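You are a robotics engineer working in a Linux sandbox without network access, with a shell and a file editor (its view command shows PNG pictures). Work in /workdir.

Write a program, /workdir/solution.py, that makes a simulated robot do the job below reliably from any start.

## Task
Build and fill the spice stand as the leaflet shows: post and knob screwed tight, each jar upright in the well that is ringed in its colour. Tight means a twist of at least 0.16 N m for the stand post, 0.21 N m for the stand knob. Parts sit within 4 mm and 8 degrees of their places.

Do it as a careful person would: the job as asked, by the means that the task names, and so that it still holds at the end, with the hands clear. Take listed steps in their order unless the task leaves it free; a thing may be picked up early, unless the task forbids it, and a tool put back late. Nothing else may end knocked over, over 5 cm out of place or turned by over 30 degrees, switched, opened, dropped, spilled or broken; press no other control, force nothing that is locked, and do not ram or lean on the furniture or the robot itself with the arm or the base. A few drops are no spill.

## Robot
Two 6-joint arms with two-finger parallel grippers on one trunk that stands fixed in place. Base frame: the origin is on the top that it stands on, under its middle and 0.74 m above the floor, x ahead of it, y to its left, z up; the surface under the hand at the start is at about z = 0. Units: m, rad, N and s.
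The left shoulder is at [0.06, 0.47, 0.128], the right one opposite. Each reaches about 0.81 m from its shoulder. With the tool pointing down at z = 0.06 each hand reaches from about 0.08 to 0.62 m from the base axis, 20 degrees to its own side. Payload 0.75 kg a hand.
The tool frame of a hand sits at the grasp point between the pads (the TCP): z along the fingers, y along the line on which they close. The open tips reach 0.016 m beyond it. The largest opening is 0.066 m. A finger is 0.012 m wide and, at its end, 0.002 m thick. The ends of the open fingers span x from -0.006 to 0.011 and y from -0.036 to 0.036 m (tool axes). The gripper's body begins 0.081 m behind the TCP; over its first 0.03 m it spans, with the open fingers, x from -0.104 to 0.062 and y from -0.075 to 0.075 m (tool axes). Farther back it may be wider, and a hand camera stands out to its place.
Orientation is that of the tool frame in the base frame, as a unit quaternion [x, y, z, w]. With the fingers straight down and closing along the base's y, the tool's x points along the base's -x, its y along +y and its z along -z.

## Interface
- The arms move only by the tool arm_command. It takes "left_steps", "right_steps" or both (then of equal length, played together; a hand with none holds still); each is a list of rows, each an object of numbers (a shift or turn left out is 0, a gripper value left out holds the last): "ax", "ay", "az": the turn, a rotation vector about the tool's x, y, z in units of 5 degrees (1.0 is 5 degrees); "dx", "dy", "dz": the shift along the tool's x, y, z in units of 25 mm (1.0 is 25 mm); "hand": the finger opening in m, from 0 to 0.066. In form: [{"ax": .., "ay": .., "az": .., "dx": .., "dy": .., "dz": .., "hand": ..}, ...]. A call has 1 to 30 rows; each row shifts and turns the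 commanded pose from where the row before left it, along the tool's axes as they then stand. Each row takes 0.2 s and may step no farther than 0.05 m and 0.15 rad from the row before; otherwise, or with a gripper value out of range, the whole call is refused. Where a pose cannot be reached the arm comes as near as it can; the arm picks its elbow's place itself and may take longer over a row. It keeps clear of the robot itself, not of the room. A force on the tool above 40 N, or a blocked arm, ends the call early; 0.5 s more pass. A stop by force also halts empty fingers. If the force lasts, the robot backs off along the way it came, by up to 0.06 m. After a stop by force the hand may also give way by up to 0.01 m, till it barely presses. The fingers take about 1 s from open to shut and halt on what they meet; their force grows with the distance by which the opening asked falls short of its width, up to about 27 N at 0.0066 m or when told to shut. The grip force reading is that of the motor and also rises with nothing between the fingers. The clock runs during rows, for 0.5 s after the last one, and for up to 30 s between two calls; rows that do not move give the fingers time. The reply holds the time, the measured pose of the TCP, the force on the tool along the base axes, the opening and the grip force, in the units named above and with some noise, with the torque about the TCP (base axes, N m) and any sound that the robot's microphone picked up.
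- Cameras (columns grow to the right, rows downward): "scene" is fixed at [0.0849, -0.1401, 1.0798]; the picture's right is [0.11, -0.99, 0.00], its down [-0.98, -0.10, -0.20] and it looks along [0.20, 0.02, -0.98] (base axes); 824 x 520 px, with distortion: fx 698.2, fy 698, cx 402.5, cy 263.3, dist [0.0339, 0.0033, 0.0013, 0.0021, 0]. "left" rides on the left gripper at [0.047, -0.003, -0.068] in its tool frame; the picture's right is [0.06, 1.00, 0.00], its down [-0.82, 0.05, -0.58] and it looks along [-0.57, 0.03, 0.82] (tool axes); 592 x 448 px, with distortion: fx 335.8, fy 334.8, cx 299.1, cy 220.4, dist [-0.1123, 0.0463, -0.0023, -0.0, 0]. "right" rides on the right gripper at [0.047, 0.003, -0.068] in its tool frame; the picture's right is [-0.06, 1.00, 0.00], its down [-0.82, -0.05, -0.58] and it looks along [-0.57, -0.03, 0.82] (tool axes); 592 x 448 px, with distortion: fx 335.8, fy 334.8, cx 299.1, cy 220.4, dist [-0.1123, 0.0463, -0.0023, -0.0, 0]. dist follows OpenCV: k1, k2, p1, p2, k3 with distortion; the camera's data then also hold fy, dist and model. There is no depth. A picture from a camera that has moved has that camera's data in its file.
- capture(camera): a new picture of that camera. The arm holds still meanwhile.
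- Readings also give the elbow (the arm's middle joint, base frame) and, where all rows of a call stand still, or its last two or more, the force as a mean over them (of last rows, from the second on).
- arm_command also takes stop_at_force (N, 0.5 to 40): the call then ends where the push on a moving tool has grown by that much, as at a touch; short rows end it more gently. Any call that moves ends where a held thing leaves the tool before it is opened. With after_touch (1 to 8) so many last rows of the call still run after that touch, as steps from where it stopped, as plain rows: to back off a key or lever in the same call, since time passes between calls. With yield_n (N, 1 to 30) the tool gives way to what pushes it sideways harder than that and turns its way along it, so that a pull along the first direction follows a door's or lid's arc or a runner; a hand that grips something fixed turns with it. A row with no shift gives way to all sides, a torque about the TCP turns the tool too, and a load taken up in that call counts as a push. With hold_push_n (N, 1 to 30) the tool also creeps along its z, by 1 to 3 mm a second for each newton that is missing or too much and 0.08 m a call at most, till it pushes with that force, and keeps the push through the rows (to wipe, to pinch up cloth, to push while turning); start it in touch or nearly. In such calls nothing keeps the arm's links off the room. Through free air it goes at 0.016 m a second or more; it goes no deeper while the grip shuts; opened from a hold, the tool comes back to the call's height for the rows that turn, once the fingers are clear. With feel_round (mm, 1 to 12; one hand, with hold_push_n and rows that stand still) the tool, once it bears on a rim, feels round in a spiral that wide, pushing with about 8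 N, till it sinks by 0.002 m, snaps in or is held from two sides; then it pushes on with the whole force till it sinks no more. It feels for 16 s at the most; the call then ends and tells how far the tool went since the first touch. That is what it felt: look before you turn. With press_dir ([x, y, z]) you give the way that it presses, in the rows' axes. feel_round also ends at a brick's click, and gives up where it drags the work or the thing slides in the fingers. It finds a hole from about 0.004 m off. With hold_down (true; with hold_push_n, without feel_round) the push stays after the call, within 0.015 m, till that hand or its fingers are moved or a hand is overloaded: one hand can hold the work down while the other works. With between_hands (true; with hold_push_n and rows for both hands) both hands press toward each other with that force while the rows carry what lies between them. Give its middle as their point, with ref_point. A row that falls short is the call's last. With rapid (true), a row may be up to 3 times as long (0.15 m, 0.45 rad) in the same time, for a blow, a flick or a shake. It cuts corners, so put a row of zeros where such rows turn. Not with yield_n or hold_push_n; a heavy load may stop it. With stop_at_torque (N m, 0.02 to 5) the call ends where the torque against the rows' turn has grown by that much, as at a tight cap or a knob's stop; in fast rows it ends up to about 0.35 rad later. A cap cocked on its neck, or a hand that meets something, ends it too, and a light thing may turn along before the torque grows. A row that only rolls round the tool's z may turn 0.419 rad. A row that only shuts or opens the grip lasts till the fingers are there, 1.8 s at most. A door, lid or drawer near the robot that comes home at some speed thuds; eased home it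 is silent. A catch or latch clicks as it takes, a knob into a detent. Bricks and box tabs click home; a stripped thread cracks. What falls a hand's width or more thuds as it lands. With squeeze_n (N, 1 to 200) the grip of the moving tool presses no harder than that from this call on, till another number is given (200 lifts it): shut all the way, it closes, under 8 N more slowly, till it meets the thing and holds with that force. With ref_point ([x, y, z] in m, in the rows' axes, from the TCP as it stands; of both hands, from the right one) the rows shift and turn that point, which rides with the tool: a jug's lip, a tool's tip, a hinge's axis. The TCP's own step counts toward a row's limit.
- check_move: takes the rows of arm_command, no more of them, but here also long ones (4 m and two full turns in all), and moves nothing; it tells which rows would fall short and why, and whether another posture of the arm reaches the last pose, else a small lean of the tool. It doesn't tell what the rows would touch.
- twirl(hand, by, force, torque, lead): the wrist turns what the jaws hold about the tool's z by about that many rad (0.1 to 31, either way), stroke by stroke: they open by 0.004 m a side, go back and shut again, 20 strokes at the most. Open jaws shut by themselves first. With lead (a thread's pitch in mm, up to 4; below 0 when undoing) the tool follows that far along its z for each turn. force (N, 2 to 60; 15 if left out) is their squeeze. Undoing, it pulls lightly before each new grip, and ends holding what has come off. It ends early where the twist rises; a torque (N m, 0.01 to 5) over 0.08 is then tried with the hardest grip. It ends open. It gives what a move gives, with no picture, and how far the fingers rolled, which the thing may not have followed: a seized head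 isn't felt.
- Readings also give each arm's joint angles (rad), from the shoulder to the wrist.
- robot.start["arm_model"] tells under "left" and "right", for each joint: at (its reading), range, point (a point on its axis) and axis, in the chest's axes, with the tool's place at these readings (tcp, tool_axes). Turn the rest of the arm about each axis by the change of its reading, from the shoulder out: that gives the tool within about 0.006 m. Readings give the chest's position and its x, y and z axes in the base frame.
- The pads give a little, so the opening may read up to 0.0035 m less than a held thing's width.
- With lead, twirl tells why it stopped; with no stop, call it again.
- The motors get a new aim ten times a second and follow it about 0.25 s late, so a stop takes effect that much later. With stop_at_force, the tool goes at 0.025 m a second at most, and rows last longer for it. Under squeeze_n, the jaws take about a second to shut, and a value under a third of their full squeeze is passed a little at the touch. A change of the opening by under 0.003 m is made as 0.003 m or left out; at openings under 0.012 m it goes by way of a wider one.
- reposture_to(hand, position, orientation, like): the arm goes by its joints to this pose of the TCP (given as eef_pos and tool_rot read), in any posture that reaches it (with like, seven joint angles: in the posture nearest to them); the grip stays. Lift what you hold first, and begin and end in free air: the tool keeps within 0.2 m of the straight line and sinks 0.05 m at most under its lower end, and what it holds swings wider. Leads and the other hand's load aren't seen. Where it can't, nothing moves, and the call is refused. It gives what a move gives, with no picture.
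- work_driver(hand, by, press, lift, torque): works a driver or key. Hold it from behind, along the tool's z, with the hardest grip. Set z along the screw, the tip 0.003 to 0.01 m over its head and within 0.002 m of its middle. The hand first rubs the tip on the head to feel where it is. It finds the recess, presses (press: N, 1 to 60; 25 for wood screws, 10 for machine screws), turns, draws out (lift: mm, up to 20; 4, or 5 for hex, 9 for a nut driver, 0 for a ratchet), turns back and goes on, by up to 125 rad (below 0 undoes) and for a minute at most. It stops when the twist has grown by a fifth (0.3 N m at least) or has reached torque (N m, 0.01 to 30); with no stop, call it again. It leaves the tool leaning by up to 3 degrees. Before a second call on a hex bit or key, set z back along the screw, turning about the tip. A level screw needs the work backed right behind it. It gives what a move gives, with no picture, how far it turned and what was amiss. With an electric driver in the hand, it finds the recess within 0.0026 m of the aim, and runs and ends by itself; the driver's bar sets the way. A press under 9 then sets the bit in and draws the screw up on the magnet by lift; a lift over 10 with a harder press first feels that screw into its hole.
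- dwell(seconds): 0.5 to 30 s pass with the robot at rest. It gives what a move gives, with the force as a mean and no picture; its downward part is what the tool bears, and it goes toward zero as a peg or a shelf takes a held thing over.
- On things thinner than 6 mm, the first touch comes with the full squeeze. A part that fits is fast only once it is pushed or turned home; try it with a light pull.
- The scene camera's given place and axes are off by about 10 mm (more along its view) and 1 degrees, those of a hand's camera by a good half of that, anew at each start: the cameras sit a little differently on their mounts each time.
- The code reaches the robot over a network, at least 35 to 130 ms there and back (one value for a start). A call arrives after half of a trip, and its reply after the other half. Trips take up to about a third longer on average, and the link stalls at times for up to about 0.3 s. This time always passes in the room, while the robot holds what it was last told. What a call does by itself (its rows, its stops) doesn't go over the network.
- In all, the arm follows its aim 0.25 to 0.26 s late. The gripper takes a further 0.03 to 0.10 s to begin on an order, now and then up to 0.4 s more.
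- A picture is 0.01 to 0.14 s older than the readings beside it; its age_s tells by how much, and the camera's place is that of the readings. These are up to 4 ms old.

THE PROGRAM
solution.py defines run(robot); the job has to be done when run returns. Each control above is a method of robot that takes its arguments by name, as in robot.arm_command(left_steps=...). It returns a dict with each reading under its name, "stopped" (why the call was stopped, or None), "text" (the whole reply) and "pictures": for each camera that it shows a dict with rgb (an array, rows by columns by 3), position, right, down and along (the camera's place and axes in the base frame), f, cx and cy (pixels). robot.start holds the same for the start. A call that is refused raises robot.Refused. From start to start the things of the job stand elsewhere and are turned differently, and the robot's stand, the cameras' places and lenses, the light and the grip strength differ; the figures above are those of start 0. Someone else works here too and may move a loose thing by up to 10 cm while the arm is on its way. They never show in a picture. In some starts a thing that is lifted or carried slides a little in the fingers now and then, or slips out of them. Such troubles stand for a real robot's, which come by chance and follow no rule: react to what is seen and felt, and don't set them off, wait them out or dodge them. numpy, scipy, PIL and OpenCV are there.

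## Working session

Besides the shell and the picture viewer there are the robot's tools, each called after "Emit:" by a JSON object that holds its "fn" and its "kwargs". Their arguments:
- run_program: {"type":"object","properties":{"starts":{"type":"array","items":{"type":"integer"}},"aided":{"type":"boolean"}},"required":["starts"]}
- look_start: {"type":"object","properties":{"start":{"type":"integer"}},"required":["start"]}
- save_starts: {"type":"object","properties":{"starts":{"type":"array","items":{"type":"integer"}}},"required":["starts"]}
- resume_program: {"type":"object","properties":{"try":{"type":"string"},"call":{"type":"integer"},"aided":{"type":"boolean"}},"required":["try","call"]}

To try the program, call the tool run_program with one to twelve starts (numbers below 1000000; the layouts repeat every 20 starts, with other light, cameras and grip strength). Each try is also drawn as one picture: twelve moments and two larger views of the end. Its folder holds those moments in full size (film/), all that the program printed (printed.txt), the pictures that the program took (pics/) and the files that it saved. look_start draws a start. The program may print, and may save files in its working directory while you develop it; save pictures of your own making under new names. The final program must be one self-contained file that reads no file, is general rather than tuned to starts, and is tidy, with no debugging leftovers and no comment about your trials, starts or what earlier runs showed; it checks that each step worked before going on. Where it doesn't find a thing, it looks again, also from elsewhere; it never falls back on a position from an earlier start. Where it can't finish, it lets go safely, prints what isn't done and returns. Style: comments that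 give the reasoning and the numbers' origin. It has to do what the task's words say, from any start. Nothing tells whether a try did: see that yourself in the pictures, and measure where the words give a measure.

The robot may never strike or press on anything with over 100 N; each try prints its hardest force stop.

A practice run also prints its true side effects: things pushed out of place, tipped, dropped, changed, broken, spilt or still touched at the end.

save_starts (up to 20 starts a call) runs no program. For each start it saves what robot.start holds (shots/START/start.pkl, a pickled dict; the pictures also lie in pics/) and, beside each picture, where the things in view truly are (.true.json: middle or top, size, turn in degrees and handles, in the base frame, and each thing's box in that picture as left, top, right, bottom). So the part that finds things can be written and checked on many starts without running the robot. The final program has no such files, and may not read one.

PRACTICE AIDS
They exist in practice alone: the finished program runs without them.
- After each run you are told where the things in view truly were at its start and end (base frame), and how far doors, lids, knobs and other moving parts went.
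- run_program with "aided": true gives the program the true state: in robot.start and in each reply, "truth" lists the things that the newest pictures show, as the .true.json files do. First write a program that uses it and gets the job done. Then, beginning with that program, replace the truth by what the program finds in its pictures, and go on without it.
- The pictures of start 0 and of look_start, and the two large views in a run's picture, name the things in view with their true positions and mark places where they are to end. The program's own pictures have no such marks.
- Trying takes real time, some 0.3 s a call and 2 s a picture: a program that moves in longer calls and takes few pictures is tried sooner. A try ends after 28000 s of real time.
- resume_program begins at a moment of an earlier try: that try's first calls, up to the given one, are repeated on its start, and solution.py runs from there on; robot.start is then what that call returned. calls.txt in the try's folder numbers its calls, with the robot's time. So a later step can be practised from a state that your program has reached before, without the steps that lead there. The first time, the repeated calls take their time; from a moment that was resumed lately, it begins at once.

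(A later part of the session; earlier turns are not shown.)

```bash
cd /workdir && ls && wc -l src/*.py && cat src/a_base.py src/b_parts.py
```

```text
__pycache__
build.sh
dbg.py
dump.py
ed.py
exp.py
geo.py
kin.py
lib.py
m1.py
mont.py
pics
prim.py
runs
shots
solution.py
spy.py
src
src_old
start0
t1.py
t10.py
t11.py
t12.py
t13.py
t14.py
t15.py
t16.py
t2.py
t3.py
t4.py
t5.py
t6.py
t7.py
t8.py
t9.py
tmp
v0.py
x1.py
x2.py
x3.py
x4.py
  114 src/a_base.py
  203 src/b_parts.py
  291 src/c_vision.py
   86 src/d_linkage.py
   72 src/e_room.py
  225 src/f_arm.py
  256 src/g_lookout.py
   73 src/h_plan.py
  222 src/i_job.py
 1542 total
"""Build and fill the spice stand.

The leaflet's order: post onto the foot, six jars into the foot, tier onto the post, knob onto
the post, five jars into the tier.

The arms' readings are millimetres and degrees off, so the program first calibrates each hand:
its camera against its fingers, and its joints against the coloured rings of the foot. Every part
is then found by fitting its outline to a hand camera's picture: before it is gripped, while it
is held, and after it is let go.

Lengths are in m and angles in rad. A pose is a 4 x 4 matrix. The parts' sizes and colours were
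measured in the hand cameras' pictures, the gripper's in the robot's description and in pictures.
"""
import copy
import itertools

import cv2
import numpy as np
from scipy.optimize import least_squares
from scipy.spatial.transform import Rotation

UP = np.array([0.0, 0.0, 1.0])
DEG = np.pi / 180


class Trouble(Exception):
    """A step did not work; the message says what was seen or felt."""


# ---------------------------------------------------------------------------------------------
# Poses

def pose(rot=None, at=(0, 0, 0)):
    T = np.eye(4)
    T[:3, 3] = at
    if rot is not None:
        T[:3, :3] = rot
    return T


def shift(x=0.0, y=0.0, z=0.0):
    return pose(at=(x, y, z))


def rot_y(a):
    return np.array([[np.cos(a), 0, np.sin(a)], [0, 1, 0], [-np.sin(a), 0, np.cos(a)]])


def rot_z(a):
    return np.array([[np.cos(a), -np.sin(a), 0], [np.sin(a), np.cos(a), 0], [0, 0, 1]])


def inverse(T):
    return pose(T[:3, :3].T, -T[:3, :3].T @ T[:3, 3])


def apply(T, points):
    return np.asarray(points) @ T[:3, :3].T + T[:3, 3]


def from_vector(x):
    """The pose of a shift x[:3] and a rotation vector x[3:]."""
    return pose(cv2.Rodrigues(np.array(x[3:], float))[0], x[:3])


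def to_vector(T):
    return np.r_[T[:3, 3], Rotation.from_matrix(T[:3, :3]).as_rotvec()]


def blend(A, B, share):
    """The pose that lies this share of the way from A to B."""
    turn = to_vector(inverse(A) @ B)[3:] * share
    return pose(A[:3, :3] @ cv2.Rodrigues(turn)[0], A[:3, 3] + share * (B[:3, 3] - A[:3, 3]))


def unit(v):
    return v / (np.linalg.norm(v, axis=-1, keepdims=True) + 1e-12)


def wrap(a):
    return (a + np.pi) % (2 * np.pi) - np.pi


def bearing(v):
    return np.arctan2(v[1], v[0])


def lean(T):
    """The angle between a pose's z axis and the vertical."""
    return np.arccos(np.clip(T[2, 2], -1, 1))


def apart(A, B):
    """The distance between two poses, seen from above."""
    return np.linalg.norm(A[:2, 3] - B[:2, 3])


def turn_onto(a, b):
    """The smallest rotation that takes the direction a to the direction b."""
    axis = np.cross(a, b)
    return cv2.Rodrigues(unit(axis) * np.arctan2(np.linalg.norm(axis), a @ b))[0]


def circle(n):
    a = np.linspace(0, 2 * np.pi, n, endpoint=False)
    return np.c_[np.cos(a), np.sin(a), np.zeros(n)]


def facing(heading, tilt=0.0):
    """Tool axes with the fingers down and the camera looking toward `heading`; a positive
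    `tilt` swings the fingertips that way too. The pads stay upright."""
    return rot_z(heading) @ rot_y(-tilt) @ np.diag([-1.0, 1.0, -1.0])


# ---------------------------------------------------------------------------------------------
# What the parts look like

# Mean RGB of each surface in the hand cameras' pictures.
PAINTS = {
    "green": (50, 98, 47), "white": (175, 168, 155), "red": (135, 36, 30),
    "blue": (38, 65, 125), "yellow": (185, 148, 42), "brown": (88, 60, 42),
    "pink": (175, 102, 118), "orange": (180, 85, 30), "purple": (88, 52, 118),
    "black": (40, 39, 38), "teal": (38, 105, 102), "wood": (126, 94, 54),
    "steel": (108, 106, 102), "finger": (30, 29, 28),
}


def tint(rgb):
    """Colour without brightness. The 6 grey levels added keep dark, grainy pixels neutral."""
    rgb = np.asarray(rgb, np.float32) + 6
    return rgb / rgb.sum(-1, keepdims=True)


def likeness(rgb, paint):
    """0 to 1: how well pixels match a paint. Colour casts move the tint by about 0.03; a sheen
    takes up to half of its strength but leaves the hue; sides are half as bright as tops."""
    paint = np.asarray(paint, np.float32)
    hue, off = tint(paint) - 1 / 3, tint(rgb) - tint(paint)
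    strength = np.linalg.norm(hue, axis=-1)
    stronger = (off * unit(hue)).sum(-1)
    aside = (off * off).sum(-1) - stronger ** 2
    allowed = 0.035 + strength * np.where(stronger > 0, 0.1, 0.25)
    light = np.log((rgb.sum(-1) + 30) / (paint.sum(-1) + 30))
    light = light - np.clip(light, -0.6, 0.25)
    return np.nan_to_num(np.exp(-0.5 * (aside / 0.035 ** 2 + (stronger / allowed) ** 2
                                        + (light / 0.35) ** 2)))


def skin_of(solids):
    """Points about 10 mm apart on the rims and sides of cylinders (radius, bottom, top)."""
    return np.vstack([r * circle(max(int(r / 0.0016), 4)) + z * UP for r, low, high in solids
                      for z in np.linspace(low, high, 2 + int((high - low) / 0.015))])


# Each model below tells, for an eye at a given place in its frame, the edges that show: points
# on them, their directions, the direction into the painted side, and that side's paint. A part's
# `solids` are the cylinders that enclose it.

class Plate:
    """A round plate with ringed wells. Its frame is in the middle of its top face, turned as in
    the leaflet's view from above."""
    RING_IN, RING_OUT = 0.0232, 0.0284
    behind = PAINTS["wood"]

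    def __init__(self, name, colours, first, pitch, radius, height, depth, stud=0.0):
        self.name, self.colours = name, colours
        self.radius, self.height, self.depth, self.stud = radius, height, depth, stud
        self.solids = [(radius, -height, 0.0), (0.004, 0.0, stud)]
        self.middle = np.zeros(3)
        self.skin = skin_of(self.solids)
        self.wells = dict(zip(colours, pitch * circle(len(colours)) @ rot_z(first).T))

    def edges(self, eye):
        out = np.tile(circle(48), (len(self.colours), 1))
        middles = np.repeat(list(self.wells.values()), 48, axis=0)
        paints = np.repeat([PAINTS[c] for c in self.colours], 48, axis=0)
        return middles + self.RING_OUT * out, np.cross(UP, out), -out, paints


class Turned:
    """A part that is round about its z axis, with its frame in the middle of its underside.
    `outline` runs from the bottom up as (radius, height, paint of the face that follows), in mm;
    glass and faces of no fixed look have no paint."""
    behind = None

    def __init__(self, name, outline):
        self.name = name
        self.corners = np.array([(r, z) for r, z, _ in outline]) / 1000
        self.paints = [paint for _, _, paint in outline]
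        self.radius, self.height = self.corners.max(axis=0)
        self.middle = 0.6 * self.height * UP  # Of what is painted, and so of what a fit rests on.
        self.solids = []
        for (r0, z0), (r1, z1) in zip(self.corners, self.corners[1:]):
            if z1 > z0 and self.solids and abs(self.solids[-1][0] - r0) < 0.001:
                self.solids[-1][2] = z1
            elif z1 > z0:
                self.solids.append([max(r0, r1), z0, z1])
        self.skin = skin_of(self.solids)

    def radius_at(self, z):
        r, h = self.corners.T
        return np.interp(z, h + 1e-7 * np.arange(len(h)), r, left=0, right=0)

    def hides(self, points, eye):
        """Whether the part stands between these points and the eye."""
        steps = np.arange(0.001, 0.12, 0.002)[:, None]
        way = points[:, None] + steps * unit(eye - points)[:, None]
        inside = np.hypot(way[..., 0], way[..., 1]) < self.radius_at(way[..., 2]) - 0.0003
        return inside.any(axis=1)

    def faces(self, eye, n):
        """For each face: points round its two ends, and which of them look toward the eye."""
        out = circle(n) @ rot_z(bearing(eye)).T
        for (r0, z0), (r1, z1), paint in zip(self.corners, self.corners[1:], self.paints):
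            low, high = r0 * out + z0 * UP, r1 * out + z1 * UP
            front = (((z1 - z0) * out + (r0 - r1) * UP) * (eye - low)).sum(axis=1) > 0
            yield low, high, front, paint

    def edges(self, eye, n=48):
        found = []
        faces = list(self.faces(eye, n))
        for face, next_face in zip(faces, faces[1:]):
            rim = face[1]
            for (low, high, front, paint), other, sign in ((face, next_face, -1),
                                                           (next_face, face, 1)):
                # A rim shows where the next face is turned away or has another paint, and all
                # round a level face, which takes the light differently.
                shows = front & (~other[2] | (other[3] != paint) | (low[0, 2] == high[0, 2]))
                if paint and shows.any():
                    found.append((rim[shows], unit(np.cross(UP, rim))[shows],
                                  sign * unit(high - low)[shows], paint))
        far = np.hypot(eye[0], eye[1])
        for (r0, z0), (r1, z1), paint in zip(self.corners, self.corners[1:], self.paints):
            if paint and r0 == r1 and far > 1.05 * r0:
                z = np.arange(z0 + 0.0015, z1 - 0.001, 0.12 / n)[:, None]
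                for sign in (1, -1):
                    out = rot_z(bearing(eye) + sign * np.arccos(r0 / far))[:, 0]
                    found.append((r0 * out + z * UP, 0 * z + UP, 0 * z - out, paint))
        points, along, inward = (np.vstack([f[i] for f in found]) for i in range(3))
        paints = np.vstack([np.tile(PAINTS[f[3]], (len(f[0]), 1)) for f in found])
        seen = ~self.hides(points, eye)
        return points[seen], along[seen], inward[seen], paints[seen]

    def patches(self, eye):
        """Points in the middle of the painted faces that show, and their paints."""
        found = [(low[front] + share * (high - low)[front], paint)
                 for low, high, front, paint in self.faces(eye, 10) for share in (0.25, 0.75)
                 if paint and np.linalg.norm(high[0] - low[0]) > 0.009]
        points = np.vstack([f[0] for f in found])
        paints = np.vstack([np.tile(PAINTS[f[1]], (len(f[0]), 1)) for f in found])
        seen = ~self.hides(points, eye)
        return points[seen], paints[seen]


class Fingers:
    """The two fingers at a given opening, in the tool frame. Each is a wedge that widens and
    thickens from its tip back; its inner face slopes away from the middle."""
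    TIP = 0.0146
    middle, behind = np.zeros(3), None

    def __init__(self, gap):
        self.gap = gap

    def section(self, back, side):
        """One finger's corners this far back from its tip: inner far, inner near, outer near,
        outer far (near is the camera's side)."""
        far, near = -0.0011 - 0.361 * back, 0.0088 + 0.202 * back
        inner = self.gap / 2 - 0.0001 + 0.102 * back
        outer = self.gap / 2 + min(0.0018 + 0.441 * back, 0.030)
        return np.array([(x, side * y, self.TIP - back) for x, y in
                         ((far, inner), (near, inner), (near, outer), (far, outer))])

    def wedge(self, side):
        return np.vstack([self.section(back, side) for back in np.arange(0, 0.07, 0.006)])

    def edges(self, eye):
        found = []
        for side in (1, -1):
            tip, back = self.section(0, side), self.section(0.045, side)
            for a, b, inward, n in ((tip[0], back[0], (0, side, 0), 20),
                                    (tip[0], tip[1], (0, side, 0), 10),
                                    (tip[2], back[2], (-1, 0, 0), 20)):
                share = np.linspace(0.1, 0.9, n)[:, None]
                found.append((a + share * (b - a), 0 * share + unit(b - a), 0 * share + inward))
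        points, along, inward = (np.vstack([f[i] for f in found]) for i in range(3))
        return points, along, inward, np.tile(PAINTS["finger"], (len(points), 1))


FOOT = Plate("foot", ("green", "white", "red", "blue", "yellow", "brown"), first=0.0,
             pitch=0.066, radius=0.098, height=0.028, depth=0.018, stud=0.016)
TIER = Plate("tier", ("pink", "orange", "purple", "black", "teal"), first=18 * DEG,
             pitch=0.057, radius=0.088, height=0.020, depth=0.014)
POST = Turned("post", [(0, 0, None), (12.5, 0, "wood"), (12.5, 101, None), (21, 101, "steel"),
                       (21, 105, "steel"), (4, 105, None), (4, 139, None), (0, 139, None)])
KNOB = Turned("knob", [(0, 0, "black"), (11, 0, "black"), (11, 21, "black"), (16, 21, "black"),
                       (16, 34, "black"), (13, 37, "black"), (0, 37, None)])


def spice_jar(colour):
    # From the bottom up: glass, label, glass, lid. The salt looks the same as its label.
    glass = colour if colour == "white" else None
    return Turned(colour + " jar", [
        (0, 0, None), (17.5, 0, glass), (20, 2.5, glass), (20, 19.6, colour), (20, 53.2, glass),
        (19.8, 60.3, colour), (19.8, 75.5, colour), (18.8, 76.5, colour), (0, 76.5, None)])


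JARS = {colour: spice_jar(colour) for colour in FOOT.colours + TIER.colours}

# For each part: the plate that it goes on, its place in that plate's frame, and how far above
# that place it first meets the stud or the well's rim.
SEATS = {POST: (FOOT, np.eye(4), FOOT.stud),
         TIER: (FOOT, shift(z=0.105 + TIER.height), 0.034),
         KNOB: (TIER, np.eye(4), 0.014)}
SEATS.update({JARS[colour]: (plate, shift(*(well - plate.depth * UP)), plate.depth)
              for plate in (FOOT, TIER) for colour, well in plate.wells.items()})
```

```bash
cd /workdir && cat src/c_vision.py
```

```text
# ---------------------------------------------------------------------------------------------
# Finding and measuring parts in pictures

class View:
    """One picture. `pose` is the camera's, with x to the right, y down and z along the view."""

    def __init__(self, picture):
        self.lens = {k: picture[k] for k in ("f", "fy", "cx", "cy", "dist")}
        self.rgb = cv2.GaussianBlur(picture["rgb"].astype(np.float32), (0, 0), 0.6)
        u, _, v = np.linalg.svd(np.array([picture[k] for k in ("right", "down", "along")]).T)
        self.pose = pose(u @ v, picture["position"])

    def project(self, points):
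        """Pixels of points given in the camera's frame; those far out of view land outside."""
        depth = np.maximum(points[..., 2], 1e-3)
        x, y = np.clip(points[..., 0] / depth, -2, 2), np.clip(points[..., 1] / depth, -2, 2)
        k1, k2, p1, p2, k3 = self.lens["dist"]
        r = x * x + y * y
        gain = np.polyval([k3, k2, k1, 1], np.minimum(r, 2))
        u = x * gain + 2 * p1 * x * y + p2 * (r + 2 * x * x)
        v = y * gain + p1 * (r + 2 * y * y) + 2 * p2 * x * y
        return np.stack([self.lens["cx"] + self.lens["f"] * u,
                         self.lens["cy"] + self.lens["fy"] * v], axis=-1)

    def pixels(self, points):
        return self.project(apply(inverse(self.pose), points))

    def colours(self, pixels, image=None):
        """The picture at these pixels (rows by columns by 2); NaN where nothing can be seen."""
        return cv2.remap(self.rgb if image is None else image, pixels.astype(np.float32), None,
                         cv2.INTER_LINEAR, borderValue=(np.nan,) * 4)

    def shows(self, points):
        """The share of these points that lie in the picture and are not blotted out."""
        return np.isfinite(self.colours(self.pixels(points)[None])[..., 0]).mean()

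    def without(self, things):
        """A copy with convex things, each given by points on it, blotted out: their edges then
        mislead no fit, and what they hide is not missed."""
        mask = np.zeros(self.rgb.shape[:2], np.uint8)
        for points in things:
            points = apply(inverse(self.pose), points)
            points = points[points[:, 2] > 0.005]
            if len(points):
                corners = self.project(points).round().astype(np.int32)
                cv2.fillConvexPoly(mask, cv2.convexHull(corners), 1)
        view = copy.copy(self)
        view.rgb = self.rgb.copy()
        view.rgb[cv2.dilate(mask, np.ones((5, 5), np.uint8)) > 0] = np.nan
        return view


def edge_pixels(view, to_camera, points, along, inward):
    """Where edge points fall in the picture, and the normals there, away from the paint."""
    at = view.project(to_camera(points))
    along = unit(view.project(to_camera(points + 1e-4 * along)) - at)
    normal = np.stack([-along[..., 1], along[..., 0]], axis=-1)
    inward = view.project(to_camera(points + 1e-3 * inward)) - at
    return at, normal * -np.sign((normal * inward).sum(-1, keepdims=True))


def nearest_edges(view, at, normal, reach, paints, behind):
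    """Look up to `reach` pixels along each normal for a step with the right paint on its inner
    side. Gives each step's offset, its merit (0 to 1), and whether that place was in sight."""
    s = np.arange(-reach - 2.5, reach + 2.6, 0.5)
    line = at[:, None] + s[:, None] * normal[:, None]
    across = (normal[:, ::-1] * (1, -1))[:, None]
    rgb = sum(view.colours(line + k * across) for k in (-1, 0, 1)) / 3
    step = np.nan_to_num(np.linalg.norm(rgb[:, 4:] - rgb[:, :-4], axis=2))[:, 2:-2]
    before, here, after = step[:, :-2], step[:, 1:-1], step[:, 2:]
    inner, outer, s = rgb[:, 1:-9], rgb[:, 9:-1], s[5:-5]
    # A step of a tenth of the brightness is a full edge: grain stays below a third of that.
    contrast = np.minimum(here / (0.05 * np.linalg.norm(inner + outer, axis=2) + 4), 1)
    merit = ((here > before) & (here >= after)) * contrast ** 2 * likeness(inner, paints[:, None])
    if behind is not None:
        merit *= np.sqrt(likeness(outer, behind))
    merit = np.nan_to_num(merit)
    best = np.arange(len(at)), (merit * np.exp(-0.5 * (s / reach) ** 2)).argmax(axis=1)
    vertex = (before - after)[best] / ((before - 2 * here + after)[best] - 1e-6)
    in_sight = np.isfinite(rgb[:, len(s) // 2 + 2:len(s) // 2 + 9, 0]).all(axis=1)
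    return s[best[1]] + 0.25 * vertex, merit[best], in_sight


class Fit:
    """A model's pose in a picture: how many of its edge points in sight were met and missed,
    and the covariance of the pose in the model's own frame."""

    def __init__(self, T, hits=0, misses=1000, covariance=None):
        self.pose, self.hits, self.covariance = T, hits, covariance
        self.share, self.score = hits / (hits + misses), hits - misses


def fit_edges(view, model, guess, spread, reaches):
    """Draw the model's edges onto the picture's, looking this many pixels far in each round.
    `spread` tells how far each of the six pose values may be from the guess, in the model's
    frame."""
    start, spread, x = inverse(view.pose) @ guess, np.array(spread, float), np.zeros(6)
    # An edge is met within a pixel or, from close by, within the models' accuracy of 0.35 mm.
    close = max(1.0, 0.00035 * view.lens["f"] / np.linalg.norm(apply(start, model.middle)))
    for reach in np.maximum(reaches, 1.5 * close):
        T = start @ from_vector(x)
        points, along, inward, paints = model.edges(inverse(T)[:3, 3])
        at, normal = edge_pixels(view, lambda p: apply(T, p), points, along, inward)
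        offset, merit, in_sight = nearest_edges(view, at, normal, np.round(2 * reach) / 2,
                                                paints, model.behind)
        met = merit > 0.15
        if met.sum() < 12:
            return Fit(guess)
        points, normal, seen = points[met], normal[met], (at + offset[:, None] * normal)[met]

        def misses(x):
            return ((view.project(apply(start @ from_vector(x), points)) - seen) * normal).sum(1)

        miss = misses(x)
        slope = np.array([misses(x + 1e-5 * e) - miss for e in np.eye(6)]).T / 1e-5
        change = np.zeros(6)
        for width in (reach, reach / 2, reach / 3, reach / 4):
            # Neighbouring points share their errors, so each counts as good to 1 px only.
            weight = np.sqrt(merit[met]) / (1 + ((miss + slope @ change) / width) ** 2)
            knowledge = (slope.T * weight) @ slope + np.diag(spread ** -2)
            change = -np.linalg.solve(knowledge, (slope.T * weight) @ miss + x / spread ** 2)
        x = x + change
    hits = int((abs(misses(x)) < close).sum())
    return Fit(guess @ from_vector(x), hits, max(in_sight.sum() - hits, 1),
               np.linalg.inv(knowledge))


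def find_fingers(view, gap, guess):
    """Fit the tool frame to the dark fingers. The camera may sit 15 mm off its given place."""
    fingers = Fingers(gap)
    shifts = np.array(list(itertools.product(np.arange(-0.018, 0.019, 0.002), repeat=3)))
    T = inverse(view.pose) @ guess
    at, normal = edge_pixels(view, lambda p: apply(T, p + shifts[:, None]), *fingers.edges(None)[:3])
    light = np.log(view.rgb.sum(axis=2) + 30)
    # A grid step is about 7 px in the picture.
    steps = view.colours(at + 5 * normal, light) - view.colours(at - 5 * normal, light)
    ratings = np.clip(np.nan_to_num(steps), -0.5, 0.5).mean(axis=1)
    return max((fit_edges(view, fingers, guess @ shift(*s), [0.01] * 3 + [0.008] * 3, (9, 6, 3, 1.5))
                for s in shifts[np.argsort(-ratings)[:4]]), key=lambda f: f.hits)


def ring_candidates(top, colour, cell):
    """The likeliest middles (cell indices, merit) of a ring in a picture taken as from above."""
    off = np.nan_to_num(tint(top) - tint(PAINTS["wood"]))
    paint = tint(PAINTS[colour]) - tint(PAINTS["wood"])
    length = np.linalg.norm(paint)
    # A thin ring blurs into the wood round it: rate each pixel as a mixture of the two.
    along = off @ (paint / length)
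    aside = (off ** 2).sum(-1) - along ** 2
    share = np.clip(along / length, 0, 1) * np.exp(-0.5 * aside / (0.025 + 0.15 * length) ** 2)
    share = np.pad(share, 20)
    widened = cv2.dilate(share, np.ones((3, 3)))

    def moved(image, by):
        i, j = 20 + np.round(by[:2] / cell).astype(int)
        return image[i:i + top.shape[0], j:j + top.shape[1]]

    # In each direction the paint must be on the ring and neither inside nor outside it.
    merit = sum(np.clip(moved(widened, 0.0258 * d) - 0.1 - np.maximum(
        moved(share, 0.017 * d), moved(share, 0.034 * d)), 0, 0.3) for d in circle(16)) / 4.8
    merit = cv2.GaussianBlur(merit, (0, 0), 1)
    peaks = np.argwhere((merit == cv2.dilate(merit, np.ones((15, 15)))) & (merit > 0.2))
    return sorted(((p, merit[tuple(p)]) for p in peaks), key=lambda c: -c[1])[:4]


def find_plate(view, plate, height, region):
    """Search a region (x from, x to, y from, y to) for a level plate with its top at about this
    height. The vivid rings give the guess; all the rings give the fit."""
    cell = 0.002
    x, y = np.meshgrid(np.arange(*region[:2], cell), np.arange(*region[2:], cell), indexing="ij")
    top = view.colours(view.pixels(np.stack([x, y, 0 * x + height], axis=-1)))
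    rings = [(complex(*plate.wells[c][:2]), complex(x[tuple(p)], y[tuple(p)]), merit)
             for c in plate.colours if c not in ("white", "black", "brown")
             for p, merit in ring_candidates(top, c, cell)]
    guesses = {}
    for (well_a, seen_a, _), (well_b, seen_b, _) in itertools.combinations(rings, 2):
        turn = (seen_b - seen_a) / (well_b - well_a) if well_a != well_b else 0
        if 0.8 < abs(turn) < 1.25:
            middle = seen_a - turn * well_a
            agree = tuple(r for r in rings if abs(middle + turn * r[0] - r[1]) < 0.012)
            guesses[agree] = pose(rot_z(np.angle(turn)), (middle.real, middle.imag, height))
    fits = [Fit(None)]
    for agree in sorted(guesses, key=lambda g: -sum(r[2] ** 2 for r in g))[:3]:
        wells = np.array([(r[0].real, r[0].imag, 0) for r in agree])
        seen = view.pixels([(r[1].real, r[1].imag, height) for r in agree])

        def misses(v):
            drawn = view.pixels(apply(guesses[agree] @ from_vector(v), wells))
            return np.r_[(drawn - seen).ravel(), v[2] / 0.02, v[3:5] / 0.04]

        guess = guesses[agree] @ from_vector(least_squares(misses, np.zeros(6)).x)
        fits.append(fit_edges(view, plate, guess, [0.03] * 3 + [0.1] * 3, (8, 5, 3, 2, 1.5)))
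    return max(fits, key=lambda f: f.hits)


def edge_maps(view, scale):
    """The picture at a smaller scale, and its edges (0 to 1) in eight directions, spread by a
    pixel so that a guess which is half a grid step off still meets them."""
    small = cv2.resize(view.rgb, None, fx=scale, fy=scale, interpolation=cv2.INTER_AREA)
    light = np.log(small + 20)
    du, dv = (np.nan_to_num(cv2.Sobel(light, -1, *d)) / 4 for d in ((1, 0), (0, 1)))
    maps = []
    for c, s, _ in circle(16)[:8]:
        across = np.linalg.norm(c * du + s * dv, axis=2)
        along = np.linalg.norm(s * du - c * dv, axis=2)
        maps.append(cv2.dilate(np.clip((across - 2 * along - 0.03) / 0.12, 0, 1), np.ones((3, 3))))
    return small, np.array(maps)


def rate_guesses(view, part, feet, axes, step):
    """Rate (0 to 1) many guesses of a turned part's place and axis by their edges and paint."""
    to_camera = inverse(view.pose)
    feet, axes = apply(to_camera, feet), axes @ to_camera[:3, :3].T
    middles = feet + axes * part.height / 2
    distance = np.linalg.norm(middles, axis=1)
    scale = min(1.0, 2.2 * np.median(distance) / (step * view.lens["f"]))
    small, maps = edge_maps(view, scale)
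    ratings = np.zeros(len(feet))
    in_view = (abs(view.project(middles) / view.rgb.shape[1::-1] - 0.5) < 0.6).all(axis=1)
    # The part looks the same from all round, so guesses seen at one elevation share one outline.
    rise = -(middles * axes).sum(axis=1) / distance
    toward = unit(-middles - (rise * distance)[:, None] * axes)
    frames = np.stack([toward, np.cross(axes, toward), axes], axis=1)
    band = np.round(np.arcsin(np.clip(rise, -1, 1)) / (8 * DEG))
    groups = [np.flatnonzero(in_view & (band == b)) for b in np.unique(band[in_view])]
    for k in (group[i:i + 3000] for group in groups for i in range(0, len(group), 3000)):
        b = band[k[0]]
        eye = np.median(distance[k]) * rot_y(-b * 8 * DEG)[:, 0] + UP * part.height / 2

        def placed(points):
            return feet[k, None] + points @ frames[k]

        points, paints = part.patches(eye)
        if len(points) < 2:
            continue
        rgb = view.colours((view.project(placed(points)) + 0.5) * scale - 0.5, small)
        # A few unseen points are always counted, so that a sliver of a part can't rate well.
        paint = likeness(rgb, paints).sum(axis=1) / (np.isfinite(rgb[..., 0]).sum(axis=1) + 3)
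        k, paint = k[paint > 0.2], paint[paint > 0.2]
        if len(k):
            at, normal = edge_pixels(view, placed, *part.edges(eye, 24)[:3])
            at = (at + 0.5) * scale - 0.5
            seen = np.isfinite(view.colours(at, small)[..., 0])
            u, v = np.clip(at.round(), 0, np.array(small.shape[1::-1]) - 1).astype(int).T
            way = np.round(np.arctan2(normal[..., 1], normal[..., 0]) / (np.pi / 8)).astype(int)
            edges = (maps[way.T % 8, v, u].T * seen).sum(axis=1) / (seen.sum(axis=1) + 8)
            ratings[k] = edges * np.sqrt(paint)
    return ratings


def paint_fits(view, part, T):
    """Whether the faces of a part at this pose show its paint, and no other jar's better."""
    points, paints = part.patches(apply(inverse(T), view.pose[:3, 3]))
    if len(points) < 3:
        return False
    rgb = view.colours(view.pixels(apply(T, points))[None])[0]
    seen = np.isfinite(rgb[:, 0])
    if seen.sum() < 3:
        return False
    own = likeness(rgb[seen], paints[seen]).mean()
    return own > 0.25 and all(likeness(rgb[seen], PAINTS[c]).mean() < 1.3 * own for c in JARS)


def find_turned(view, part, feet, axes, step, spread, expected=None):
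    """The best fit of a turned part from its expected pose and from guesses that lie about
    `step` apart, or None."""
    def guesses():
        if expected is not None:
            yield expected
        ratings = rate_guesses(view, part, feet, axes, step)
        tops = feet + part.height * axes
        for _ in range(5):
            k = ratings.argmax()
            if ratings[k] < 0.15:
                return
            yield pose(turn_onto(UP, axes[k]), feet[k])
            ratings[np.maximum(np.linalg.norm(feet - feet[k], axis=1),
                               np.linalg.norm(tops - tops[k], axis=1)) < 1.6 * step] = 0

    fits = []
    for guess in guesses():
        distance = np.linalg.norm(apply(guess, part.middle) - view.pose[:3, 3])
        reach = max(3.0, step * view.lens["f"] / distance)
        fit = fit_edges(view, part, guess, spread, (reach, reach / 2 + 1, 3, 2, 1.5))
        if fit.hits >= 25 and paint_fits(view, part, fit.pose):
            fits.append(fit)
            if fit.share > 0.85 and fit.hits > 60:
                break
    return max(fits, key=lambda f: f.score, default=None)
```

```bash
cd /workdir && cat src/d_linkage.py src/e_room.py src/f_arm.py
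```

```text
# ---------------------------------------------------------------------------------------------
# The arms' geometry

class Linkage:
    """One arm's six joints: waist, shoulder, elbow, forearm roll, wrist pitch and wrist roll.
    The lengths and ranges are those of the robot's arm model."""
    UPPER, CRANK, FORE, HAND = 0.3, 0.05955, 0.3, 0.1997
    LOW = np.array([-2.9, -1.7, 0.0, -2.9, 0.25, -2.95])
    HIGH = np.array([2.9, 1.2, 2.9, 2.9, 2.15, 2.95])

    def __init__(self, shoulder):
        self.shoulder = np.array(shoulder)
        self.offsets, self.sag = np.zeros(6), np.zeros(6)

    def links(self, q):
        """For rows of joint angles: the elbows, the wrists, and the axes of forearm and tool."""
        upper = Rotation.from_euler("ZY", q[:, :2])
        fore = upper * Rotation.from_euler("YZ", q[:, 2:4])
        tool = fore * Rotation.from_euler("YZ", q[:, 4:])
        elbow = self.shoulder + upper.as_matrix() @ (self.CRANK, 0, self.UPPER)
        fore = fore.as_matrix()
        return elbow, elbow + self.FORE * fore[:, :, 2], fore, tool.as_matrix()

    def tool(self, q):
        _, wrist, _, axes = self.links(q[None])
        return pose(axes[0], wrist[0] + self.HAND * axes[0, :, 2])

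    def joints(self, T):
        """The joint angles, elbow up, for a tool pose; stretched out where it is too far."""
        wrist = T[:3, 3] - self.HAND * T[:3, 2] - self.shoulder
        far, upper = np.linalg.norm(wrist), np.hypot(self.UPPER, self.CRANK)
        crank = np.arctan2(self.CRANK, self.UPPER)
        bend = np.arccos(np.clip((far ** 2 - upper ** 2 - self.FORE ** 2)
                                 / (2 * upper * self.FORE), -1, 1))
        stoop = np.arccos(wrist[2] / far) - np.arctan2(self.FORE * np.sin(bend),
                                                       upper + self.FORE * np.cos(bend))
        M = (rot_z(bearing(wrist)) @ rot_y(stoop + bend)).T @ T[:3, :3]
        return np.array([bearing(wrist), stoop - crank, bend + crank, np.arctan2(M[1, 2], M[0, 2]),
                         np.arccos(np.clip(M[2, 2], -1, 1)), np.arctan2(M[2, 1], -M[2, 0])])

    def error(self, q):
        """How far the joints truly are from these readings: each by a fixed offset, and by a
        sag that grows with the lever of the hand's weight about it."""
        elbow, wrist, fore, tool = (a[0] for a in self.links(q[None]))
        weight = wrist + 0.45 * self.HAND * tool[:, 2]
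        level = rot_z(q[0])[:, 1]
        axes = np.array([UP, level, level, fore[:, 2], fore[:, 1], tool[:, 2]])
        levers = weight - np.array([self.shoulder, self.shoulder, elbow, wrist, wrist, wrist])
        return self.offsets + self.sag * (np.cross(levers, -UP) * axes).sum(axis=1)

    def true(self, reading):
        return reading + self.error(reading)

    def reading(self, q):
        return q - self.error(q - self.error(q))


def fit_linkages(sightings, foot):
    """Set the arms' joint errors and camera mounts from their sightings of the foot: for each
    arm, pairs of joint readings and a fit in the camera's frame. Gives the foot's pose, and how
    far the worst sighting is from agreeing with the others, in units of its expected error."""
    # Offsets reach 4 degrees, sag 1 degree; the fingers fix the mount to 0.3 mm and 0.3 degrees.
    of_arm = np.r_[[0.01] * 3, [0.03] * 3, 1e-6, 0.03, 0.05, 0.15, 0.15, 1e-6,
                   [0.0004] * 3, [0.005] * 3]
    spread = np.r_[0.02, 0.02, 0.0002, 1e-6, 1e-6, 0.06, np.tile(of_arm, len(sightings))]
    # The model explains a sighting to about 0.5 mm and 0.15 degrees.
    scatter = np.diag(np.square([0.0005] * 3 + [0.0025] * 3))
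    mounts = {arm: arm.mount for arm in sightings}

    def misses(x):
        x, found = x * spread, []
        to_foot = inverse(foot @ from_vector(x[:6]))
        for arm, values in zip(sightings, np.split(x[6:], len(sightings))):
            linkage = arm.linkage
            linkage.offsets, linkage.sag, on_tool = np.split(values, 3)
            arm.mount = from_vector(on_tool) @ mounts[arm]
            for reading, fit in sightings[arm]:
                miss = to_foot @ linkage.tool(linkage.true(reading)) @ arm.mount @ fit.pose
                found.append(np.linalg.solve(np.linalg.cholesky(fit.covariance + scatter),
                                             to_vector(miss)))
        return np.array(found)

    x = least_squares(lambda x: np.r_[misses(x).ravel(), x], 0 * spread, ftol=1e-3).x
    return foot @ from_vector((x * spread)[:6]), np.linalg.norm(misses(x), axis=1).max()


# ---------------------------------------------------------------------------------------------
# Keeping clear

def box(*spans):
    """Points at most 15 mm apart on the faces of a box with these spans in x, y and z."""
    points = np.array(list(itertools.product(
        *(np.linspace(a, b, 2 + int(abs(b - a) / 0.015)) for a, b in spans))))
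    return points[(points[:, :, None] == np.array(spans)).any(axis=(1, 2))]


# The fingers' rail, the hand camera, the housing opposite it, and the wrist, in the tool frame.
GRIPPER_BODY = np.vstack([box((-0.027, 0.027), (-0.075, 0.075), (-0.110, -0.081)),
                          box((0.036, 0.065), (-0.014, 0.014), (-0.110, -0.070)),
                          box((-0.104, -0.045), (-0.026, 0.026), (-0.143, -0.099)),
                          skin_of([(0.04, -0.21, -0.14)])[::4]])


def hand_skin(gap, held=None, in_hand=None):
    """Points on the gripper at this opening and on the part that it holds, in the tool frame."""
    points = [GRIPPER_BODY]
    for side in (1, -1):
        points += [Fingers(gap).wedge(side),
                   box((-0.029, 0.029), (side * gap / 2, side * (gap / 2 + 0.029)), (-0.08, -0.066))]
    return np.vstack(points + ([apply(in_hand, held.skin)] if held else []))


class Room:
    """Where the parts were last seen, and how near a hand would come to anything."""
    TRAY_FLOOR, TRAY_RIM = 0.004, 0.020

    def __init__(self, shoulders):
        self.places, self.hands = {}, {}
        self.stand = {FOOT}  # The parts that are in place, and so move as one.
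        # The camera's pole, with the room that the robot keeps round it, and the arms' bases.
        self.fixtures = [(np.eye(4), [(0.085, 0.0, 1.2)])]
        self.fixtures += [(shift(x, y), [(0.11, 0.0, 0.05), (0.08, 0.0, 0.19)])
                          for x, y, _ in shoulders]

    def put(self, part, T):
        """Record a sighting. A lean under 3 degrees is taken for the error of the fit."""
        if lean(T) < 3 * DEG or part in self.stand:
            T = pose(rot_z(bearing(T[:, 0])), apply(T, part.middle) - part.middle)
        if part in self.stand:
            T[2, 3] = self.places[part][2, 3]
            move = T @ inverse(self.places[part])
            self.places.update({p: move @ self.places[p] for p in self.stand})
        self.places[part] = T

    def clearance(self, points, floor, ignore=()):
        """For each row of points, their least distance from the things in the room."""
        # The work space begins at the trunk and ends at the back, where the leaflet leans.
        x, z = points[..., 0], points[..., 2]
        least = np.min([z - floor, x - 0.05, 0.9 * (0.51 + 0.45 * z - x)], axis=(0, -1))
        low, high = points.reshape(-1, 3).min(axis=0), points.reshape(-1, 3).max(axis=0)
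        things = [(T, part.solids) for part, T in self.places.items() if part not in ignore]
        things += [(T, [(0.11, -0.21, -0.066), (0.05, -0.066, 0.016)])
                   for side, T in self.hands.items() if side not in ignore]
        for T, solids in things + self.fixtures:
            for radius, bottom, top in solids:
                ends = apply(T, [bottom * UP, top * UP])
                if ((ends.min(axis=0) - high).max() < radius + 0.04
                        and (low - ends.max(axis=0)).max() < radius + 0.04):
                    off = points - T[:3, 3]
                    up = off @ T[:3, 2]
                    out = np.sqrt(np.maximum((off * off).sum(axis=-1) - up ** 2, 0)) - radius
                    beyond = np.maximum(bottom - up, up - top)
                    distance = np.where((out > 0) & (beyond > 0), np.hypot(out, beyond),
                                        np.maximum(out, beyond))
                    least = np.minimum(least, distance.min(axis=-1))
        return least


# ---------------------------------------------------------------------------------------------
# Moving an arm

class Arm:
    """One arm, moved in true joint angles and true poses of the tool."""
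    OPEN = 0.066
    REACH = 0.592   # Shoulder to wrist; nearer to the full 0.606 the joints no longer follow.
    STRETCH = 0.008  # Beyond that reach, for a moment and with less accuracy.
    MARGIN = 0.018  # Kept on fast moves, where the tool strays by up to 15 mm.

    def __init__(self, robot, side, linkage, room):
        self.robot, self.side, self.linkage, self.room = robot, side, linkage, room
        self.read(robot.start)
        # Rows are steps from the commanded pose, so the program keeps track of it.
        self.command, self.command_known = self.reading, False
        self.learnt_lead = np.zeros((2, 6))
        self.given_mount = inverse(self.tool()) @ View(robot.start["pictures"][side]).pose
        self.mount = self.given_mount
        self.held, self.in_hand = None, None
        self.chance = np.random.default_rng(0)

    def read(self, reply):
        # The third reading is no joint, and the left arm's rolls count the other way round.
        signs = (-1, 1, 1, -1, 1, -1) if self.side == "left" else 1
        self.reading = np.delete(reply[self.side + "_joint angles"], 2) * signs
        self.gap = reply[self.side + "_finger_gap"]
        self.reply = reply
        self.room.hands[self.side] = self.tool()

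    def q(self):
        return self.linkage.true(self.reading)

    def tool(self):
        return self.linkage.tool(self.q())

    def capture(self):
        reply = self.robot.capture(camera=self.side)
        return View(reply["pictures"][self.side])

    def reading_of(self, view):
        """The joint readings for a picture: its camera's place gives them with more digits."""
        return self.linkage.joints(view.pose @ inverse(self.given_mount))

    def look(self):
        """A picture from the hand's camera, at its true pose and with the fingers blotted out."""
        view = self.capture()
        view.tool = self.linkage.tool(self.linkage.true(self.reading_of(view)))
        view.pose = view.tool @ self.mount
        return view.without(apply(view.tool, Fingers(self.gap).wedge(side)) for side in (1, -1))

    def clearance(self, q, skin=None, floor=Room.TRAY_RIM, ignore=(), stretch=0.0):
        """For rows of joint angles, how near the hand and forearm come to anything; negative
        too where the posture is out of the arm's range by more than `stretch`."""
        q = np.atleast_2d(q)
        skin = hand_skin(self.gap, self.held, self.in_hand) if skin is None else skin
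        elbow, wrist, _, axes = self.linkage.links(q)
        hand = (wrist + Linkage.HAND * axes[:, :, 2])[:, None] + skin @ axes.transpose(0, 2, 1)
        forearm = wrist[:, None] + np.linspace(0, 0.3, 4)[:, None] * (elbow - wrist)[:, None]
        least = np.minimum(self.room.clearance(hand, floor, (self.side, *ignore)),
                           self.room.clearance(forearm, floor, [self.side]) - 0.03)
        return np.where(self.slack(q) >= -stretch, least, -1.0)

    def slack(self, q):
        """For rows of joint angles, how far they are inside the arm's range, about in m."""
        q = np.atleast_2d(q)
        elbow, wrist, _, _ = self.linkage.links(q)
        # A wall may stand close beside the shoulder: the elbow doesn't swing out past it.
        return np.min([0.2 * np.minimum(q - Linkage.LOW, Linkage.HIGH - q).min(axis=1),
                       self.REACH - np.linalg.norm(wrist - self.linkage.shoulder, axis=1),
                       abs(self.linkage.shoulder[1]) + 0.05 - abs(elbow[:, 1])], axis=0)

    @staticmethod
    def sweep(a, b):
        """About how far the hand's farthest corner travels between two postures."""
        return np.linalg.norm((b - a) * (0.5, 0.5, 0.4, 0.2, 0.22, 0.11), axis=-1)

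    def between(self, a, b, step):
        return np.linspace(a, b, 2 + int(self.sweep(a, b) / step))[1:]

    def line(self, start, end, step):
        """Joint angles along the straight line between two poses of the tool."""
        way = to_vector(inverse(start) @ end)
        n = 1 + int(max(np.linalg.norm(way[:3]), 0.15 * np.linalg.norm(way[3:])) / step)
        return np.array([self.linkage.joints(blend(start, end, (i + 1) / n)) for i in range(n)])

    def route(self, goal):
        """The corners of a clear way to a posture: straight, or over one or two chance points."""
        start, skin = self.q(), hand_skin(self.gap, self.held, self.in_hand)
        stretch = max(0.0, 0.002 - self.slack([start, goal]).min())
        ends = self.clearance([start, goal], skin, stretch=stretch)
        if ends[1] < 0.002:
            raise Trouble(f"the {self.side} hand has no room where it is to go")

        def clear(a, b):
            q = self.between(a, b, 0.012)
            # The margin may be as small as it is at either end, and grows away from there.
            need = np.minimum(ends[0] + 0.3 * self.sweep(start, q), ends[1] + 0.3 * self.sweep(q, goal))
            return (self.clearance(q, skin, stretch=stretch) >= np.minimum(need - 0.002, self.MARGIN)).all()

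        if clear(start, goal):
            return [goal]
        firsts, lasts, ways = [], [], []
        for attempt in range(600):
            T = self.linkage.tool(start + self.chance.choice([0, 0, 0.3, 0.5, 0.7, 1, 1]) * (goal - start))
            aside = self.chance.normal(size=3) * (0.03 + attempt / 4000)
            via = self.linkage.joints(shift(aside[0], aside[1], 1.5 * abs(aside[2])) @ T)
            if self.clearance(via, skin)[0] < self.MARGIN:
                continue
            first, last = clear(start, via), clear(via, goal)
            if first and last:
                ways.append([via])
            elif first:
                ways += [[via, other] for other in lasts[-3:] if clear(via, other)]
                firsts.append(via)
            elif last:
                ways += [[other, via] for other in firsts[-3:] if clear(other, via)]
                lasts.append(via)
            if len(ways) >= 4:
                break
        if not ways:
            raise Trouble(f"the {self.side} arm found no clear way")
        return min(ways, key=lambda w: self.sweep(np.array([start] + w), np.array(w + [goal])).sum()) + [goal]

    def send(self, rows, **options):
        """Play rows; tells why they were stopped, or None."""
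        for i in range(0, len(rows), 30):
            self.read(self.robot.arm_command(**{self.side + "_steps": rows[i:i + 30]}, **options))
            if self.reply["stopped"] or "out of reach" in self.reply["text"]:
                self.lose_command()
                return self.reply["stopped"] or "out of reach"
        return None

    def lose_command(self):
        """The robot has changed the commanded pose by itself, to near the measured one."""
        self.command, self.command_known = self.reading, False

    def fix_command(self):
        """Command the present pose outright. Only in free air."""
        T = self.linkage.tool(self.command)
        self.read(self.robot.reposture_to(
            hand=self.side, position=T[:3, 3].tolist(), like=self.reply[self.side + "_joint angles"],
            orientation=Rotation.from_matrix(T[:3, :3]).as_quat().tolist()))
        self.command_known = True

    def lead(self, q):
        """How far friction leaves each joint short of its command when it has turned backward
        (first row) or forward. Measured by moving to and fro; the shoulder's grows with the
        arm's reach. What is left over scatters by 0.003 rad."""
        wrist = self.linkage.links(q[None])[1][0] - self.linkage.shoulder
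        reach = np.hypot(wrist[0], wrist[1])
        return self.learnt_lead + [[-0.003, 0.001 - 0.097 * reach, -0.015, -0.003, -0.005, -0.003],
                                   [0.003, 0.010 - 0.030 * reach, 0.003, 0.003, 0.005, 0.003]]

    def rows_to(self, command):
        """Rows that take the commanded pose to that of these joint angles."""
        start, end = self.linkage.tool(self.command), self.linkage.tool(command)
        way = to_vector(inverse(start) @ end)
        n = 1 + int(max(np.linalg.norm(way[:3]) / 0.048, np.linalg.norm(way[3:]) / 0.145))
        self.command, rows = command, []
        for i in range(n):
            move = blend(start, end, i / n)[:3, :3].T @ (end[:3, 3] - start[:3, 3]) / n
            rows.append(dict(zip(("dx", "dy", "dz", "ax", "ay", "az"),
                                 np.r_[move / 0.025, way[3:] / n / (5 * DEG)].tolist())))
        return rows

    def follow(self, path, free=True, **options):
        """Lead the joints through these angles, a row each. `free` says that nothing is touched
        on the way, so that what the joints fall short by is their friction."""
        at, way, rows = self.reading, np.zeros(6), []
        for q in path:
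            aim = self.linkage.reading(q)
            moves = abs(aim - at) > 0.0015  # One step of the encoders.
            way = np.where(moves, np.sign(aim - at), way)
            at = np.where(moves, aim, at)
            back, forward = self.lead(aim)
            rows += self.rows_to(np.where(moves, aim + np.where(way > 0, forward, back), self.command))
        stopped = self.send(rows, **options)
        if free and not stopped:
            self.learnt_lead += np.clip(at - self.reading, -0.01, 0.01) * [way < 0, way > 0]
        return stopped

    def travel(self, T):
        """Go to a pose by a clear way."""
        for corner in self.route(self.linkage.joints(T)):
            self.learnt_lead *= 0.3
            stopped = self.follow(self.between(self.q(), corner, 0.035))
            if stopped:
                raise Trouble(f"the {self.side} arm was stopped on its way: {stopped}")
            if not self.command_known and self.clearance(self.q())[0] > 0.025:
                self.fix_command()

    def slide(self, T, step=0.006, **options):
        """Go slowly along a straight line."""
        return self.follow(self.line(self.tool(), T, step), **options)

    def settle(self, T, within=0.001, point=(0, 0, 0), tries=8):
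        """Nudge the joints till a point of the tool is this near to its place, seen from above."""
        q = self.linkage.joints(T)
        for _ in range(tries):
            now = self.tool()
            off = apply(now, point) - apply(T, point)
            if (max(np.hypot(off[0], off[1]), abs(off[2]) / 2) < within
                    and np.linalg.norm(to_vector(inverse(T) @ now)[3:]) < 15 * within):
                return True
            self.follow([q])
        return False

    def grip(self, gap, **options):
        self.send([{"hand": gap}, {}], **options)

    def park(self):
        """Wait high up before the own shoulder, out of the other arm's way and the camera's."""
        T = pose(facing(0), self.linkage.shoulder + (0.19, 0, 0.14))
        if np.linalg.norm(self.tool()[:3, 3] - T[:3, 3]) > 0.03:
            self.travel(T)

    def shapes(self):
        """Convex hulls that hold the upper arm, the forearm and the hand."""
        elbow, wrist = (a[0] for a in self.linkage.links(self.q()[None])[:2])
        ball = 0.05 * np.vstack([circle(8), UP, -UP])
        return [np.vstack([a + ball, b + ball]) for a, b in
                ((self.linkage.shoulder, elbow), (elbow, wrist))] + [
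                    apply(self.tool(), hand_skin(self.gap))]
```

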